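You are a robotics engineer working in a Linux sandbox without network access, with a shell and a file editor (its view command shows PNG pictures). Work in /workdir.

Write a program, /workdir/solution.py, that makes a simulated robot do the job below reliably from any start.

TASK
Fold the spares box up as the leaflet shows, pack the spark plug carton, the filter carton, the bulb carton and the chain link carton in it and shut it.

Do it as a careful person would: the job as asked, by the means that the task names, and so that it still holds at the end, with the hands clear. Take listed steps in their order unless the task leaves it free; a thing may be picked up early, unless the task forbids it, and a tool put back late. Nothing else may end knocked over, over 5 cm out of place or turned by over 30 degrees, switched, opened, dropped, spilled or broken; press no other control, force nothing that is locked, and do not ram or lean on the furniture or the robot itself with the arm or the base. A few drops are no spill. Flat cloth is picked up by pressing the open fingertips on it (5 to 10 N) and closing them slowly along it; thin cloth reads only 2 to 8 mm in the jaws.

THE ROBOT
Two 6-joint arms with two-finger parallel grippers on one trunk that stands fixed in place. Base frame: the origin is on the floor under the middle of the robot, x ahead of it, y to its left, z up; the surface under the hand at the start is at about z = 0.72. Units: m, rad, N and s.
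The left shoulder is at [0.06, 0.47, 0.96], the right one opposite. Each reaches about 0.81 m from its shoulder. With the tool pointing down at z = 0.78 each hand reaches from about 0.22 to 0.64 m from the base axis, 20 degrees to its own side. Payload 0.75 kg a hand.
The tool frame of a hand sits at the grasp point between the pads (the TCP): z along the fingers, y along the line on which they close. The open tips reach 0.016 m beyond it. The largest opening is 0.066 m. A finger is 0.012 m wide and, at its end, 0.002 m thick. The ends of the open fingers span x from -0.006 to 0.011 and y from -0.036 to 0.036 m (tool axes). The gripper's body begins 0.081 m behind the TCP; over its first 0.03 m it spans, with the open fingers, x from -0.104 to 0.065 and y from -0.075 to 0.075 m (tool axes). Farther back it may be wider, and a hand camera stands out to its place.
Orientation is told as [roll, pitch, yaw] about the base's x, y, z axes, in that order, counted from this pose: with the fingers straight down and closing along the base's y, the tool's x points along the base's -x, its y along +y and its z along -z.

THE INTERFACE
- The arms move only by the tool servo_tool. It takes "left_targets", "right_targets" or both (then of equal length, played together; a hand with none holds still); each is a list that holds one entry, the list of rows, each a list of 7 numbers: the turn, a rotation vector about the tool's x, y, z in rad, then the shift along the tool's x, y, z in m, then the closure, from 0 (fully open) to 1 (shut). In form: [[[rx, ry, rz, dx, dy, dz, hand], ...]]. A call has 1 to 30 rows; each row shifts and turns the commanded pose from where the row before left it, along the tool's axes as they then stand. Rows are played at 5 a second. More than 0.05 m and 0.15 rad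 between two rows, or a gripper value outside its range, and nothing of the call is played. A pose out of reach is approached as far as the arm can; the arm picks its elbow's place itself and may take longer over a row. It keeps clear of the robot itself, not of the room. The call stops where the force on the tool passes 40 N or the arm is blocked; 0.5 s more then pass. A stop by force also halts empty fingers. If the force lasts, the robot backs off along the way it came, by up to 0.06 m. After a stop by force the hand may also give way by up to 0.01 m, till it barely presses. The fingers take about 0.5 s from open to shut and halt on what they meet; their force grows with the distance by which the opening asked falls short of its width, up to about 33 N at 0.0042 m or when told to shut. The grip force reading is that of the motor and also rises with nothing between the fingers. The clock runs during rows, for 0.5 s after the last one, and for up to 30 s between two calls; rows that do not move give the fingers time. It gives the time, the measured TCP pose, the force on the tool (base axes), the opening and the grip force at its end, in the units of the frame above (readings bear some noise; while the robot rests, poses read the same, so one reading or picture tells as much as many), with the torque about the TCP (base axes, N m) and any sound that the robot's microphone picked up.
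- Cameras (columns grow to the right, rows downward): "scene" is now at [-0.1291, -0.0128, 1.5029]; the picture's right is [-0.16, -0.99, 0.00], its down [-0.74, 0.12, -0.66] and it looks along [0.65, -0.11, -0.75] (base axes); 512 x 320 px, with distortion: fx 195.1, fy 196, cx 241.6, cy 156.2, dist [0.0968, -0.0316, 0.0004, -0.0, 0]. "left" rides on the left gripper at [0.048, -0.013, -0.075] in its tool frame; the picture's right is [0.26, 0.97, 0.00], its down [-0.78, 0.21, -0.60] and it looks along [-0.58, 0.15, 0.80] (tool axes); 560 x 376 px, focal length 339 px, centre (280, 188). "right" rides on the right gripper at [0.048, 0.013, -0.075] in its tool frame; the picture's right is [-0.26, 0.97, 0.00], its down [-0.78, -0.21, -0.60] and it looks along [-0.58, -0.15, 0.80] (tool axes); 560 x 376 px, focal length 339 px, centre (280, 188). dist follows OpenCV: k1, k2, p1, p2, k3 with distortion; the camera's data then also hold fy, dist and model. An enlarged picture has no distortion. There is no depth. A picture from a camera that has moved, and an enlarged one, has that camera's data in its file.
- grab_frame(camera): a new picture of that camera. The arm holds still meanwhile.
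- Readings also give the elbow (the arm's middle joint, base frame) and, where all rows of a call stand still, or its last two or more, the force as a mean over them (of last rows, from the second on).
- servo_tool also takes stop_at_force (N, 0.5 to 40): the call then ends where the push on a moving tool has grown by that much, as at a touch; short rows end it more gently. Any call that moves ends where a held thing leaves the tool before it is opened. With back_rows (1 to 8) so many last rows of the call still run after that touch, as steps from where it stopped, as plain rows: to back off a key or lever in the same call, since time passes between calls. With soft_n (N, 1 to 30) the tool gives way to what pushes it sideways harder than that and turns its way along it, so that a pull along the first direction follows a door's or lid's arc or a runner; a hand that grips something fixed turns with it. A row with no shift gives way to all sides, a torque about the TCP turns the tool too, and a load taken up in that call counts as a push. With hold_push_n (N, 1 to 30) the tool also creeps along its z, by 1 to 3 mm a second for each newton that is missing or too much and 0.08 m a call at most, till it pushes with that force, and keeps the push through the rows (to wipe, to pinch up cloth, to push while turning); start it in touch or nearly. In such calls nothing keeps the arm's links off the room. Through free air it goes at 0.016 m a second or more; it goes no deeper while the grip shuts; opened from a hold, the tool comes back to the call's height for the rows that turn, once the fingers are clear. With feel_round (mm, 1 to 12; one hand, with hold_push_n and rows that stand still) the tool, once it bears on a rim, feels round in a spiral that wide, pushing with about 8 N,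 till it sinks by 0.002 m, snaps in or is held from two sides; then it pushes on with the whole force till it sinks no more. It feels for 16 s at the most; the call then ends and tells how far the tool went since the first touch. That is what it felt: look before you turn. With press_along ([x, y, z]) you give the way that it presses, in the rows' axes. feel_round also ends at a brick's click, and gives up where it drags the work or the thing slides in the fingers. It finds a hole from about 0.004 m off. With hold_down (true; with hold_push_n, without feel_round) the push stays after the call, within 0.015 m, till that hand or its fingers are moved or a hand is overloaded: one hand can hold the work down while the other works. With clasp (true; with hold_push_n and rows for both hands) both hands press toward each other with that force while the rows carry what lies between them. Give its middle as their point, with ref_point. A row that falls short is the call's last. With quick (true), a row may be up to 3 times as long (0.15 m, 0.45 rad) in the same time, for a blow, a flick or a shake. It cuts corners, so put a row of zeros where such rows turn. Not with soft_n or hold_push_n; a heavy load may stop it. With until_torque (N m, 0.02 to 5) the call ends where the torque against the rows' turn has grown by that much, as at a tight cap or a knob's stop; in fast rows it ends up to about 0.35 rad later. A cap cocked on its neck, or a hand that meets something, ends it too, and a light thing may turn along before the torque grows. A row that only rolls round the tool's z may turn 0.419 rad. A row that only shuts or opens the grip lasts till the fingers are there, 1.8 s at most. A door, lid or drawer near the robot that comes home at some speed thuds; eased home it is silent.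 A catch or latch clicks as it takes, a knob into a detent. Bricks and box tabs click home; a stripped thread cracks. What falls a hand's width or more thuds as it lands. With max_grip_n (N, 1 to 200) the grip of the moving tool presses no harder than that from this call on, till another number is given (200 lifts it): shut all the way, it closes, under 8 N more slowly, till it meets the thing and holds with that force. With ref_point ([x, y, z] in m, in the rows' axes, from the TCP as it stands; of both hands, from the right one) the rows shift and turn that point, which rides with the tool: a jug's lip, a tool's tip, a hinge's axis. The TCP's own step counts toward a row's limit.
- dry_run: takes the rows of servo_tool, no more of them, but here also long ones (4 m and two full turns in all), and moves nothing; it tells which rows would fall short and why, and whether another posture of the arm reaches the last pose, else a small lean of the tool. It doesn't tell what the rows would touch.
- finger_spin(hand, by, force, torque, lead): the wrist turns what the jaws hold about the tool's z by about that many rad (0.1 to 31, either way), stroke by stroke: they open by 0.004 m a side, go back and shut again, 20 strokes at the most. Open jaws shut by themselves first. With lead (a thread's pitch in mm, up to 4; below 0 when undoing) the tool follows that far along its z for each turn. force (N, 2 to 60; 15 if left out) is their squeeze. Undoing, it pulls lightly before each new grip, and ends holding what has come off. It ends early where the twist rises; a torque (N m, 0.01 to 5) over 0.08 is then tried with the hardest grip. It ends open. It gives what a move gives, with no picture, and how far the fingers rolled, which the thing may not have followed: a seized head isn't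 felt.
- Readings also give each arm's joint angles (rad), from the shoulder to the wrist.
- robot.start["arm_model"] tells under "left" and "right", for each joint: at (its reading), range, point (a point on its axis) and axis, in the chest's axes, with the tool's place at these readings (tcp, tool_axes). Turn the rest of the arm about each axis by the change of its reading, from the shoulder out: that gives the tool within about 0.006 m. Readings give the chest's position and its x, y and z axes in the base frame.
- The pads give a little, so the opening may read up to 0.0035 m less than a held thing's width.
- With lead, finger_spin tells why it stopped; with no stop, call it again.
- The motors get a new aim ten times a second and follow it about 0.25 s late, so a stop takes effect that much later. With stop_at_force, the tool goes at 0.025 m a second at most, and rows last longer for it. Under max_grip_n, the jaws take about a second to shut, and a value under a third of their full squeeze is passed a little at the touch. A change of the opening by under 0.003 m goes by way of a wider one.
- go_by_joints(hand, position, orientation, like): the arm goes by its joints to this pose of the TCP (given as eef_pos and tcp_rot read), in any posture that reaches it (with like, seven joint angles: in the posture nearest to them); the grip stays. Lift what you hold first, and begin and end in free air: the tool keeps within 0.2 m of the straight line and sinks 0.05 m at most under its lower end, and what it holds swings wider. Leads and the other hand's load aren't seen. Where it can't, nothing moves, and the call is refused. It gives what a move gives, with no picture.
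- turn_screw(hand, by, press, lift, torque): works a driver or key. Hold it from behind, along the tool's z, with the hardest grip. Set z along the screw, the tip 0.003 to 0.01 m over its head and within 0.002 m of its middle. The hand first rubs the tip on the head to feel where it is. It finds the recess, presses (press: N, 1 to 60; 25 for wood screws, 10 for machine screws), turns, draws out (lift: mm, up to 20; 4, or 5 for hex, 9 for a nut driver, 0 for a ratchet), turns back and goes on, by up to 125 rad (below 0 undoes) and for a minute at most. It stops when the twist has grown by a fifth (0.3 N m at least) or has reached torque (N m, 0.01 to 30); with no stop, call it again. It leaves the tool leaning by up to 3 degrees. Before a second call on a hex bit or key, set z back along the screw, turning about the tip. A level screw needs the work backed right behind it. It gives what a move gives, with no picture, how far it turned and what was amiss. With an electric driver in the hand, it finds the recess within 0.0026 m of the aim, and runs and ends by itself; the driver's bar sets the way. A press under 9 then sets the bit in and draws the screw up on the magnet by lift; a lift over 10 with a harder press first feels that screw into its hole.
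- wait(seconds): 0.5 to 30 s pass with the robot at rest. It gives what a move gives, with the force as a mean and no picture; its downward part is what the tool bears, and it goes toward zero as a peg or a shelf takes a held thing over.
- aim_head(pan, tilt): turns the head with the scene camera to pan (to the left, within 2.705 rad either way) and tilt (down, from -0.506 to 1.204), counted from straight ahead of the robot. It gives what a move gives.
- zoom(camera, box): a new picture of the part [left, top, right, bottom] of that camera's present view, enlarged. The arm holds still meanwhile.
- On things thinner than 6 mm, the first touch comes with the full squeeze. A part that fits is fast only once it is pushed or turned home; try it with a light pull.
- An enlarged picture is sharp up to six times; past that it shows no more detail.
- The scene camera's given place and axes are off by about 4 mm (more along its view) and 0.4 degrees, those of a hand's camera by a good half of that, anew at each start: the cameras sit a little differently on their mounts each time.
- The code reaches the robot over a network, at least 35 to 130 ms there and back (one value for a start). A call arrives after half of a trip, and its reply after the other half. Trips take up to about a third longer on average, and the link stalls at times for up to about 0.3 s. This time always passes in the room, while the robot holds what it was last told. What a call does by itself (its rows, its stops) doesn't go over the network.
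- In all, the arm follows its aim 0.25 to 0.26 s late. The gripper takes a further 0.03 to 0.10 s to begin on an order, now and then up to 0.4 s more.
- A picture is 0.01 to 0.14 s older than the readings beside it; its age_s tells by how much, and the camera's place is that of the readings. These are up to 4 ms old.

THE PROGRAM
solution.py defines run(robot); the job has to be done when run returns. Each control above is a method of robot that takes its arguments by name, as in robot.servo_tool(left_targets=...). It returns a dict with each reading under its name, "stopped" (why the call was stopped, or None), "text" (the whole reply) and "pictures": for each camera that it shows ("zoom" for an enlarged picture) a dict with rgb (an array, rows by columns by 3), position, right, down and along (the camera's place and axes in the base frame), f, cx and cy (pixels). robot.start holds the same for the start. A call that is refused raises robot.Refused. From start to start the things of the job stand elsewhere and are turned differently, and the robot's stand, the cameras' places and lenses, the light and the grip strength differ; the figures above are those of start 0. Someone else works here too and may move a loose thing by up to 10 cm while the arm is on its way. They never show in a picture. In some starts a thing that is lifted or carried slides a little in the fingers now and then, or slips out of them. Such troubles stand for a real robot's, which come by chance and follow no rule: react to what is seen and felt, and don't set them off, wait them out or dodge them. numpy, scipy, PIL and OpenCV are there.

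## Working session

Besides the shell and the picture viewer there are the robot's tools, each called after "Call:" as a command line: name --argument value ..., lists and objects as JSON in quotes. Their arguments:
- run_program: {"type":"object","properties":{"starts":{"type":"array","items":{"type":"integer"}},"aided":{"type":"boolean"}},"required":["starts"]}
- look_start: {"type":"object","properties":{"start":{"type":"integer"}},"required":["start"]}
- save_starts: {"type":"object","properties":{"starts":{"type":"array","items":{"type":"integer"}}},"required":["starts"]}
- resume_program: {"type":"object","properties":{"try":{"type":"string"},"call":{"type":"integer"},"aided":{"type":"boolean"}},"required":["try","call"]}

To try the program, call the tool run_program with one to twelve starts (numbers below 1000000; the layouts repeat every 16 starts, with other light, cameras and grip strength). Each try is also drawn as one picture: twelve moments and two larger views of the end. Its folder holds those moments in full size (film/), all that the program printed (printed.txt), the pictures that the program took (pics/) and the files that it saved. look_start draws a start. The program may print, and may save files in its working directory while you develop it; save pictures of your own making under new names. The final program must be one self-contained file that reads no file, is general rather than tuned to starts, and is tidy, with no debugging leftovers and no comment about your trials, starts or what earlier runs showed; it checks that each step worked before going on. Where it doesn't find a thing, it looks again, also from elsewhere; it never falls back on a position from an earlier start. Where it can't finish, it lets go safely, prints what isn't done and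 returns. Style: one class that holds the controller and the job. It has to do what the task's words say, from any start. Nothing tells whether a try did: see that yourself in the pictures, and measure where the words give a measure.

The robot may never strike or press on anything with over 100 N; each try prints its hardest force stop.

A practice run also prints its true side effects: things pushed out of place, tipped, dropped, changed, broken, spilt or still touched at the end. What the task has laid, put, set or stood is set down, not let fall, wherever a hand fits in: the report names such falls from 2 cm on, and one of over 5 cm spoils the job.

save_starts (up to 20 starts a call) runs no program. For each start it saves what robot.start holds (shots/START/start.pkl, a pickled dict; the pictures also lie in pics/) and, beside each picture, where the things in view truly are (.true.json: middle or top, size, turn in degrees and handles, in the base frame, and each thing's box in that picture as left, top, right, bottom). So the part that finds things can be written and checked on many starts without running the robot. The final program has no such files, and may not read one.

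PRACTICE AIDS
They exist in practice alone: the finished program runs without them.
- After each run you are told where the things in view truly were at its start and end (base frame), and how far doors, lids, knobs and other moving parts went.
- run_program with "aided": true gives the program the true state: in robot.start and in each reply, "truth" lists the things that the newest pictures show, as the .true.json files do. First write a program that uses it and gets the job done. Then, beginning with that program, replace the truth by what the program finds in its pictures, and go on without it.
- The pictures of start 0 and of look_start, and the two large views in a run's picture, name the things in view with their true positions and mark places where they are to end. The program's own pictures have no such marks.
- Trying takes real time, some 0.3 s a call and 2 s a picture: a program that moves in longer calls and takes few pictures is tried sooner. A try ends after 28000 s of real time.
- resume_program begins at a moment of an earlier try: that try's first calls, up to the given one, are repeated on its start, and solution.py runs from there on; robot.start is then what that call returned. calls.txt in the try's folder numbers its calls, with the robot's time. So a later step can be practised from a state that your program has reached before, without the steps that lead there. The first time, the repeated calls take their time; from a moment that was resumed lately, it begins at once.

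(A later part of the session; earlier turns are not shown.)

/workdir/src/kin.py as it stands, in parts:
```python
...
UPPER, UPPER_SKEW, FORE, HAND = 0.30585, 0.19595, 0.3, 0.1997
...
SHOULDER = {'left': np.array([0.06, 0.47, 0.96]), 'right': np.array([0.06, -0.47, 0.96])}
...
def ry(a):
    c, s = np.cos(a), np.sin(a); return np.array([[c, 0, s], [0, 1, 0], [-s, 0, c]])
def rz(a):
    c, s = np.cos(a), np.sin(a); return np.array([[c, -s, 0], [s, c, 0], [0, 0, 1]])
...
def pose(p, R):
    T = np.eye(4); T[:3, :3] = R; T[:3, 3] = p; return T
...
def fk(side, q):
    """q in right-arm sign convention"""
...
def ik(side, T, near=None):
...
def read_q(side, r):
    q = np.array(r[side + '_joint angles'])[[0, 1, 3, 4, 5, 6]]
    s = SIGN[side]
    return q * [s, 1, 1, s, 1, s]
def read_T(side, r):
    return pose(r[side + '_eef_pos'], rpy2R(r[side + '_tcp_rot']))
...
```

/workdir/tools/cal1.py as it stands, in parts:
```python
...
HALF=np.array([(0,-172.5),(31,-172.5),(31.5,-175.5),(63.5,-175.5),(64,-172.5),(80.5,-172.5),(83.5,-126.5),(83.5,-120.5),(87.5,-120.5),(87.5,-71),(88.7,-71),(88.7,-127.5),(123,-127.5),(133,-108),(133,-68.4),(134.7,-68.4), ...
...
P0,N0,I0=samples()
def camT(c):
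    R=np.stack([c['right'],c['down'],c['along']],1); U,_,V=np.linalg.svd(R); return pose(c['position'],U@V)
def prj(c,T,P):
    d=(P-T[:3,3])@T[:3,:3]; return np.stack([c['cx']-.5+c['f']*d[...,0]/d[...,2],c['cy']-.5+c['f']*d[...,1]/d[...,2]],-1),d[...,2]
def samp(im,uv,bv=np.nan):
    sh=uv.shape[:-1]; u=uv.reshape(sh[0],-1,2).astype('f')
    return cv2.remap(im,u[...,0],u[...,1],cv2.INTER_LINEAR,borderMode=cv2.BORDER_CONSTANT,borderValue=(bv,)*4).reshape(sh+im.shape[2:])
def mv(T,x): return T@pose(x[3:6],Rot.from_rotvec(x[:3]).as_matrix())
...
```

View /workdir/tmp/m2.png

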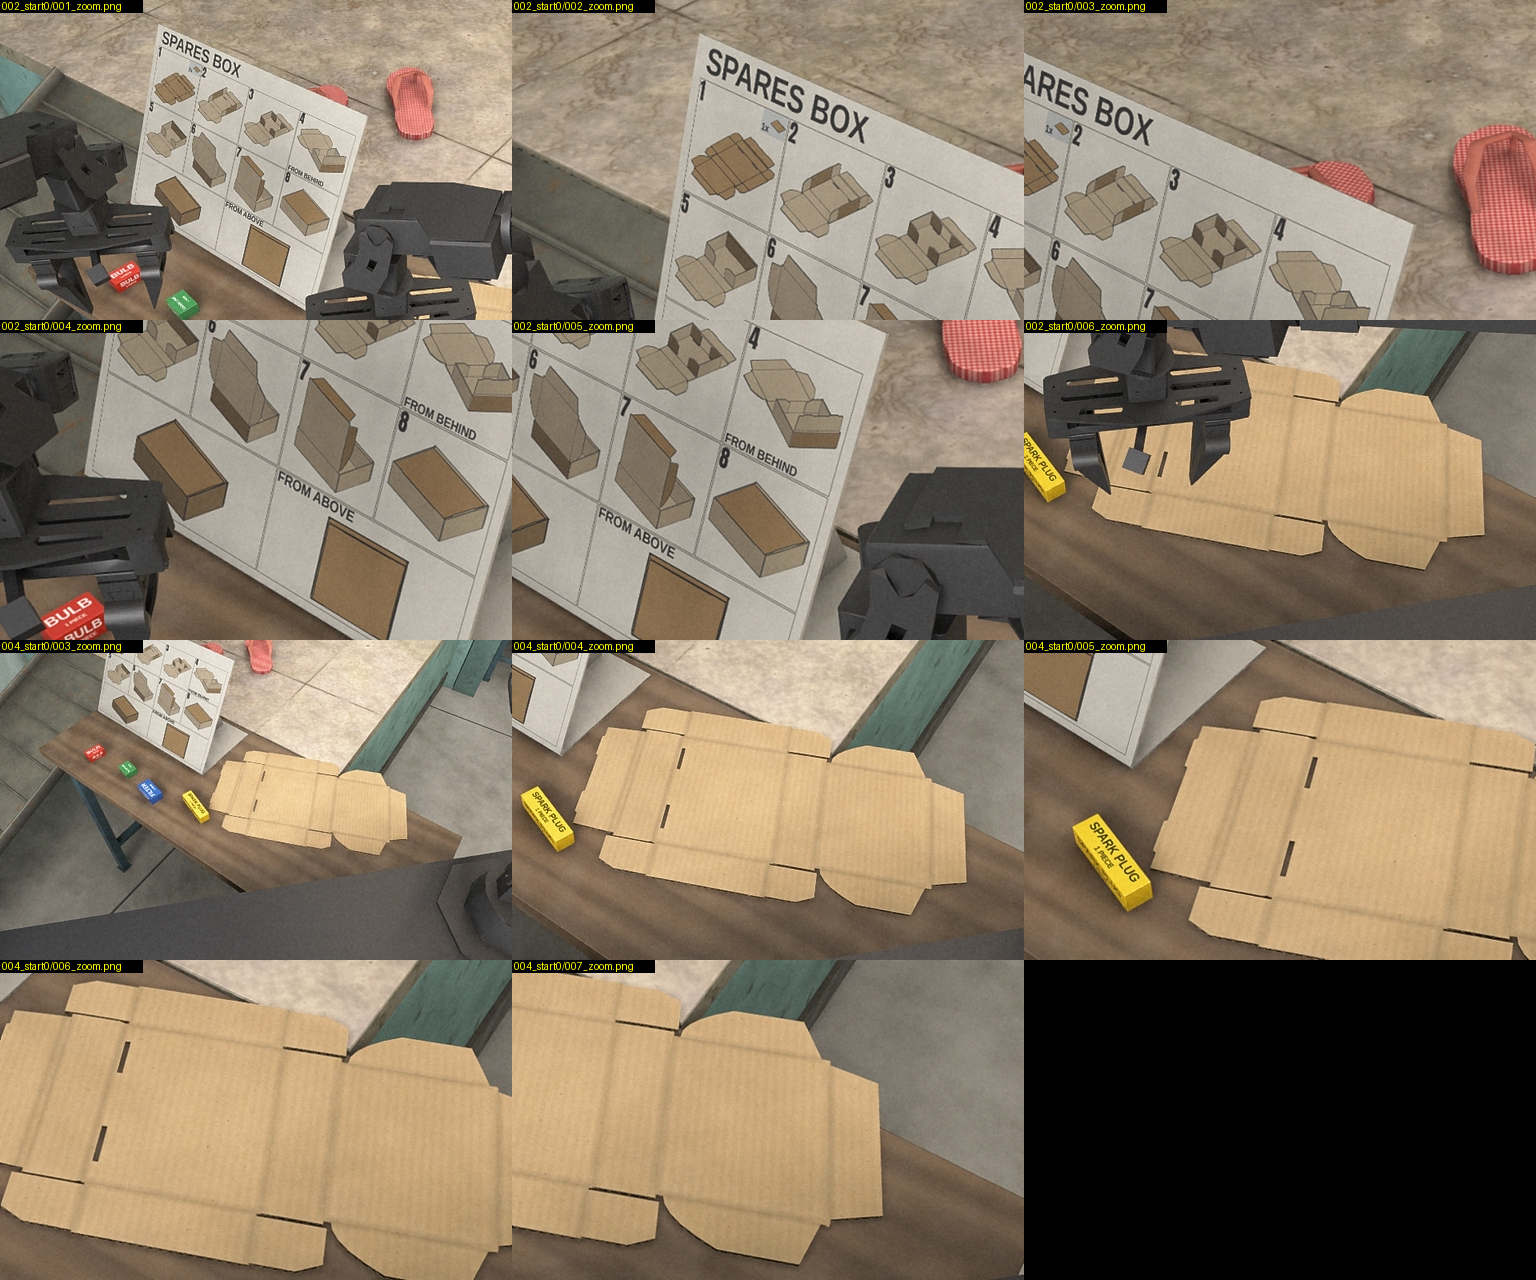

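```bash
cd /workdir && cat src/e1.py && cat > tools/cal2.py <<'EOF'
import sys; sys.path.insert(0,'tools'); sys.path.insert(0,'src')
from cal1 import *
L=[e for e in pickle.load(open('runs/004_start0/log.pkl','rb')) if e['tag']=='cal']
O=pickle.load(open('tmp/cal1.pkl','rb'))
def chain(side,q):
    R=rz(q[0]); P=[SHOULDER[side]]*2; A=[np.array([0,0,1.]),R[:,1]]
    p=P[0]+R@ry(q[1]+UPPER_SKEW)@[0,0,UPPER]; P.append(p); A.append(R[:,1])
    R=R@ry(q[1]+q[2]); p=p+R[:,2]*FORE; P+= [p,p,p]; A.append(R[:,2]); R=R@rz(q[3]); A.append(R[:,1]); R=R@ry(q[4]); A.append(R[:,2]); R=R@rz(q[5])
    return np.array(P),np.array(A),pose(p+R[:,2]*HAND,R)
def grav(side,q):
    P,A,T=chain(side,q)
    ms=[(1,0.8,P[1]+.7*(P[2]-P[1])),(2,0.75,P[2]+.6*(P[3]-P[2])),(5,0.85,(T@[-.01,0,-.12,1])[:3])]
    return np.array([sum(m*A[j]@np.cross(c-P[j],[0,0,-9.81]) for k,m,c in ms if k>=j) for j in range(6)])
Q=[ik('right',read_T('right',e['r']),read_q('right',e['r'])) for e in L]
G=[grav('right',q) for q in Q]
M=np.linalg.inv(read_T('right',L[0]['r']))@camT(L[0]['pic'])
def model(x,k):
    return mv(fk('right',Q[k]+x[:6]+x[6:12]*G[k]+x[22:28]*np.tanh(G[k]/.05))@M,x[12:18])
def Bx(x): return pose([0.462+x[18],-0.184+x[19],0.723+x[21]],rz(np.radians(158)+x[20]))
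for name,sig in (('off',np.r_[[.03]*6,[1e-6]*6,[.004]*3,[.002]*3,.0005,.0005,.005,.0003,[1e-6]*6]),('off+flex',np.r_[[.03]*6,[.01]*6,[.004]*3,[.002]*3,.0005,.0005,.005,.0003,[1e-6]*6]),('off+flex+lash',np.r_[[.03]*6,[.01]*6,[.004]*3,[.002]*3,.0005,.0005,.005,.0003,[.01]*6])):
    def f(y):
        x=y*sig; B=Bx(x); out=[]
        for k,(c,T,o) in enumerate(O):
            i=o['idx'][::3]; P=P0[i]@B[:3,:3].T+B[:3,3]
            out.append(.15*np.sum((prj(c,model(x,k),P)[0]-o['tg'][::3])*o['n'][::3],1))
        return np.concatenate(out+[y])
    s=least_squares(f,np.zeros(28),loss='soft_l1',f_scale=1); x=s.x*sig
    print(name,'off deg',np.degrees(x[:6]),'flex',np.degrees(x[6:12]),'lash',np.degrees(x[22:]),'cam',np.degrees(x[12:15]),x[15:18]*1000,'B',x[18:22]*1000)
    B0=pose([0.462,-0.184,0.723],rz(np.radians(158))); E=[]
    for k,(c,T,o) in enumerate(O):
        Tt=Bx(x)@np.linalg.inv(B0)@T@np.linalg.inv(M); Tm=model(x,k)@np.linalg.inv(M)
        E.append(np.r_[(Tt-Tm)[:3,3]*1000,np.degrees(ik('right',Tt,Q[k])-ik('right',Tm,Q[k]))])
        if name=='off+flex+lash': print(k,E[-1],Q[k],G[k][3:])
    print(' rms',np.sqrt(np.mean(np.square(E),0)),np.median(np.abs(E),0))
EOF
python3 tools/cal2.py
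```

```text
np.set_printoptions(precision=4, suppress=True, linewidth=200)
class X:
    def __init__(s, robot):
        s.robot=robot; s.r=robot.start
        s.cmd={a:read_T(a,s.r) for a in SIGN}; s.g={a:0 for a in SIGN}; s.log=[]
    def go(s, step=0.04, **tg):
        n=1
        for a,T in tg.items():
            d,an=gap(s.cmd[a],T); n=max(n,int(np.ceil(max(d/step,an/0.14))))
        rows={}
        for a,T in tg.items():
            P=[interp(s.cmd[a],T,k/n) for k in range(n+1)]
            rows[a+'_targets']=[[row(P[k],P[k+1],s.g[a]) for k in range(n)]+[[0]*6+[s.g[a]]]*2]
            s.cmd[a]=T
        s.r=s.robot.servo_tool(**rows)
        for a in tg:
            q=read_q(a,s.r); qc=ik(a,s.cmd[a])
            print(a,s.r['stopped'],'q',q,'cmd-q',qc-q,'fk err',np.array(gap(fk(a,q),read_T(a,s.r))), s.r[a+'_ft_force'])
    def snap(s,cam,box=None,tag=''):
        r=s.robot.grab_frame(camera=cam) if box is None else s.robot.zoom(camera=cam,box=[float(b) for b in box])
        p=list(r['pictures'].values())[0]
        s.log.append(dict(cam=cam,tag=tag,pic=p,r={k:v for k,v in s.r.items() if k!='pictures'},cmd=dict(s.cmd)))
        return p
    def px(s,P):
        c=s.robot.start['pictures']['scene']; d=np.array(P)-c['position']
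        x,y=d@c['right']/(d@c['along']),d@c['down']/(d@c['along']); r2=x*x+y*y; k=1+c['dist'][0]*r2+c['dist'][1]*r2*r2
        return c['cx']+c['f']*x*k,c['cy']+c['fy']*y*k
    def zoomat(s,P,z=6,tag=''):
        u,v=s.px(P); return s.snap('scene',[u-256/z,v-160/z,u+256/z,v+160/z],tag)
def run(robot):
    x=X(robot)
    x.go(left=pose([0.35,0.5,1.0],DOWN),right=pose([0.35,-0.6,1.05],DOWN))
    x.snap('scene')
    x.zoomat([0.45,-0.1,0.72],2,'bench')
    x.zoomat([0.44,-0.23,0.72],4,'blank')
    for P in ([0.5,-0.1,.72],[0.44,-0.23,.72],[0.39,-0.37,.72]): x.zoomat(P,6,'blank')
    rng=np.random.default_rng(0)
    x.g['right']=0
    for i in range(24):
        p=np.array([0.33,-0.25,0.9])+rng.uniform(-1,1,3)*[0.05,0.08,0.05]
        R=Rot.from_rotvec(rng.uniform(-1,1,3)*[0.4,0.3,0]+[0,0.2,0]).as_matrix()@rz(rng.uniform(-0.6,1.2))@DOWN
        x.go(right=pose(p,R)); x.snap('right',tag='cal')
    c=robot.start['pictures']['scene']
    for g in (0,1):
        x.g['right']=g
        for yaw in (0,np.pi/2,np.pi):
            p=np.array([0.35,-0.2,0.95]); d=unit(p-c['position']); h=np.arctan2(d[1],d[0]); el=np.arcsin(-d[2])
            T=pose(p,rz(h)@ry(el)@rz(yaw*0.999)@DOWN)
            x.go(right=T); x.zoomat(p-0.08*T[:3,2],3.5,'grip'); x.zoomat(p-0.02*T[:3,2],8,'grip')
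        x.snap('right',tag='fingers')
    pickle.dump(x.log,open('log.pkl','wb'))
off off deg [-0.1  -0.01  0.14  0.76 -0.83  1.53] flex [ 0.  0.  0.  0. -0.  0.] lash [-0.  0. -0.  0. -0. -0.] cam [-0.01 -0.22 -0.1 ] [-0.4  -1.14 -2.66] B [ 0.13 -0.01  6.28 -0.02]
 rms [1.17 0.87 1.15 0.28 0.29 0.52 0.25 0.53 0.42] [0.56 0.75 0.85 0.21 0.13 0.27 0.18 0.32 0.38]
off+flex off deg [-0.05 -0.19 -0.02  0.73 -0.85  1.57] flex [ 0.    0.02  0.07  0.16 -0.05  0.  ] lash [ 0. -0.  0.  0. -0. -0.] cam [-0.02 -0.22 -0.09] [-0.45 -1.14 -2.37] B [ 0.04 -0.07  6.75 -0.01]
 rms [1.14 0.81 1.16 0.25 0.29 0.52 0.23 0.52 0.38] [0.5  0.63 0.91 0.17 0.11 0.24 0.16 0.3  0.34]
off+flex+lash off deg [-0.05 -0.19 -0.07  0.73 -0.83  1.6 ] flex [-0.    0.02  0.08  0.01  0.09  0.  ] lash [-0.   -0.02 -0.01  0.04 -0.03  0.02] cam [-0.02 -0.21 -0.09] [-0.48 -1.18 -2.24] B [ 0.03 -0.08  6.49 -0.01]
0 [-0.1   0.7  -0.06  0.12  0.08 -0.11 -0.02  0.07  0.29] [ 0.62  0.48  1.7  -0.08  1.49  0.15] [ 0.05 -0.27 -0.01]
1 [-0.86  0.88 -0.59  0.38 -0.06  0.17 -0.42 -0.3   0.55] [ 0.57 -0.01  2.02  0.21  0.92  0.99] [-0.04  0.17  0.02]
2 [ 3.9   2.19  1.84 -0.06  1.15 -1.8   0.1   1.48  0.3 ] [0.48 0.04 1.95 0.09 1.2  0.99] [ 0.02  0.01 -0.  ]
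3 [-0.33  0.5   2.27  0.17 -0.02 -0.48 -0.2   0.75  0.55] [ 0.72  0.06  2.    0.18  1.11 -0.52] [-0.12  0.05  0.01]
4 [-1.61 -1.21 -2.1   0.22 -0.39  1.   -0.41 -0.96  0.13] [ 0.74  0.18  1.83 -0.08  1.18  0.42] [ 0.07  0.05 -0.01]
5 [-1.34  1.35 -0.99  0.64 -0.15  0.27 -0.5  -0.6   0.68] [ 0.5  -0.04  2.09  0.43  1.06  0.31] [-0.18  0.06  0.03]
6 [-1.    0.71 -1.    0.36 -0.15  0.39 -0.18 -0.65  0.36] [0.44 0.04 2.15 0.41 0.88 0.62] [-0.12  0.08  0.02]
7 [-0.63  0.16 -0.83  0.23 -0.02  0.19 -0.38 -0.35  0.38] [0.61 0.18 2.02 0.33 0.73 0.72] [-0.06  0.17  0.03]
8 [-0.71 -0.47  0.81  0.02 -0.41  0.43  0.02 -0.33  0.04] [ 0.85  0.45  1.63 -0.12  1.43  1.32] [ 0.14 -0.22 -0.03]
9 [ 0.42 -0.64  1.14 -0.21 -0.15 -0.02  0.14  0.09 -0.28] [0.57 0.38 1.65 0.05 1.65 0.97] [ 0.03 -0.3  -0.03]
10 [ 0.04  0.57  0.75  0.12  0.02 -0.24 -0.22  0.2   0.51] [ 0.6   0.26  1.87  0.5   1.03 -0.18] [-0.22  0.03  0.03]
11 [ 0.44 -0.07  1.3  -0.03  0.1  -0.43 -0.1   0.57  0.19] [ 0.61  0.37  1.65  0.32  1.18 -0.32] [-0.19  0.02  0.02]
12 [-0.34 -0.2   1.36  0.05 -0.19 -0.1  -0.22  0.28  0.47] [ 0.63  0.01  2.1   0.36  0.84 -0.65] [-0.18  0.17  0.01]
13 [ 0.52  0.83  0.61  0.16  0.1  -0.31 -0.07  0.19  0.32] [ 0.17  0.29  1.75  0.46  1.55 -1.1 ] [-0.32 -0.25  0.05]
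14 [-0.42 -0.01  0.7   0.03 -0.21  0.19  0.01 -0.12  0.03] [0.68 0.56 1.36 0.09 1.65 0.78] [ 0.   -0.22 -0.02]
15 [ 0.51 -0.06  1.19 -0.15  0.02 -0.26  0.15  0.29 -0.12] [ 0.69  0.36  1.57 -0.05  1.71  1.24] [ 0.11 -0.29 -0.04]
16 [ 0.26  0.59  0.22  0.1   0.11 -0.19 -0.03  0.14  0.15] [ 0.35  0.26  1.76  0.17  1.55 -0.6 ] [-0.14 -0.22  0.03]
17 [-0.83  0.65 -0.69  0.34 -0.13  0.22 -0.15 -0.44  0.33] [0.42 0.02 2.22 0.53 1.04 0.27] [-0.2  -0.06  0.03]
18 [ 0.01  0.6   0.21  0.15  0.08 -0.16 -0.12  0.16  0.38] [ 0.52  0.37  1.78 -0.    1.29 -0.33] [-0.02 -0.12  0.01]
19 [-0.57  0.81 -0.48  0.28 -0.06  0.12 -0.17 -0.27  0.33] [0.39 0.18 2.   0.38 1.17 0.13] [-0.17 -0.07  0.02]
20 [ 0.03  0.    0.87 -0.07 -0.08 -0.07  0.12  0.11 -0.02] [ 0.76  0.27  1.66 -0.09  1.5   1.3 ] [ 0.13 -0.17 -0.03]
21 [-1.66  1.04 -0.96  0.48 -0.06  0.34 -0.34 -0.24  0.69] [ 0.72  0.32  1.62 -0.2   1.55  0.19] [ 0.14 -0.15 -0.02]
22 [-1.89  0.31 -2.06  0.32 -0.25  0.71 -0.15 -0.74  0.47] [0.75 0.37 1.53 0.07 1.74 0.66] [ 0.   -0.26 -0.02]
23 [ 0.42  1.05  0.93  0.17  0.2  -0.46 -0.16  0.4   0.31] [ 0.55 -0.01  1.99  0.27  1.13 -0.51] [-0.17  0.08  0.02]
 rms [1.14 0.81 1.15 0.25 0.29 0.52 0.23 0.52 0.38] [0.51 0.62 0.9  0.16 0.1  0.25 0.15 0.3  0.32]
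```

```bash
cd /workdir
python3 tools/cal1.py | tail -32; cat > tools/ortho.py <<'EOF'
import sys; sys.path.insert(0,'tools'); sys.path.insert(0,'src')
from cal1 import *
O=pickle.load(open('tmp/cal1.pkl','rb'))
B=pose([0.462,-0.184,0.723],rz(np.radians(158)))
S=3.4
ys,xs=np.meshgrid(np.arange(-190,305,1/S),np.arange(145,-145,-1/S))
P=np.stack([xs,ys,0*xs],-1)/1000@B[:3,:3].T+B[:3,3]
st=np.stack([c['rgb'].astype('f') for c,T,o in O]); fing=(st[...,0]-st[...,2]).max(0)<35; fing=cv2.dilate(fing.astype('uint8'),np.ones((5,5)))>0
acc=0;W=0
for c,T,o in O:
    rgb=c['rgb'].astype('f'); rgb[fing]=np.nan; uv,z=prj(c,T,P); im=samp(rgb,uv); w=np.isfinite(im[...,0])*(z>.02)/np.maximum(z,.02)**4
    acc=acc+np.nan_to_num(im)*w[...,None]; W=W+w
im=np.clip(acc/np.maximum(W,1e-9)[...,None],0,255).astype('uint8')
for x,y in HALF:
    for m in (1,-1): cv2.circle(im,(int((y+190)*S),int((145-m*x)*S)),2,(0,0,255),-1)
Image.fromarray(im).save('tmp/m.png')
EOF
python3 tools/ortho.py
```

```text
19 401 0.28 sd [0.38 0.87 0.32] tcp d [-1.36  2.31  1.82] rot tool [-0.44 -0.96  2.41] dq [ 0.36 -0.89  0.75  0.37 -1.01  2.65]
20 255 0.17 sd [0.95 1.24 0.4 ] tcp d [-2.34  4.19  1.25] rot tool [-0.74  0.77  2.2 ] dq [ 0.19 -0.22 -0.09  0.99 -0.2   2.29]
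21 363 0.25 sd [0.91 1.1  0.2 ] tcp d [-4.85  3.82 -0.37] rot tool [-0.34 -0.61  2.26] dq [ 0.72 -0.61  0.83  0.45 -0.75  2.96]
22 283 0.24 sd [0.88 1.15 0.52] tcp d [-3.63  3.85 -1.14] rot tool [-0.86 -0.43  2.16] dq [ 0.5  -0.51  0.76  0.64 -1.16  2.69]
23 375 0.25 sd [0.82 1.01 0.51] tcp d [-0.71  1.44  2.91] rot tool [ 0.13 -0.84  2.51] dq [ 0.17 -0.68  0.27  0.25 -0.45  2.66]
(array([   0. , -172.5]), array([  31. , -172.5])) 0.28
(array([  31.5, -175.5]), array([  63.5, -175.5])) 0.25
(array([  64. , -172.5]), array([  80.5, -172.5])) 0.10
(array([  80.5, -172.5]), array([  83.5, -126.5])) 0.20
(array([  87.5, -120.5]), array([ 87.5, -71. ])) 0.28
(array([ 88.7, -71. ]), array([  88.7, -127.5])) -0.57
(array([  88.7, -127.5]), array([ 123. , -127.5])) 1.15
(array([ 123. , -127.5]), array([ 133., -108.])) -0.22
(array([ 133., -108.]), array([133. , -68.4])) -0.67
(array([134.7, -68.4]), array([134.7,  68.4])) -0.51
(array([133. ,  68.4]), array([133., 103.])) -0.78
(array([133., 103.]), array([123. , 122.5])) -0.61
(array([123. , 122.5]), array([ 89.5, 122.5])) 0.44
(array([ 89.5, 122.5]), array([89.5, 69. ])) 0.20
(array([86.5, 69. ]), array([ 86.5, 119.6])) -0.09
(array([ 82.3, 125. ]), array([ 91., 127.])) -0.07
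(array([ 91., 127.]), array([ 99., 132.])) -0.57
(array([ 99., 132.]), array([108., 142.])) -0.91
(array([108., 142.]), array([122.3, 168. ])) -0.66
(array([122.3, 168. ]), array([122.3, 229. ])) -0.60
(array([122.3, 229. ]), array([ 82.3, 244. ])) 0.68
(array([ 82.3, 244. ]), array([ 82.3, 251.5])) 0.39
(array([ 77. , 252.5]), array([ 66. , 291.5])) -0.36
(array([ 66. , 291.5]), array([  0. , 291.5])) -0.26
(array([ 29.5, -63. ]), array([ 65.5, -63. ])) 0.38
(array([ 65.5, -67.5]), array([ 29.5, -67.5])) 0.14
df 0.7522878336025879 0.11371506603208043
```

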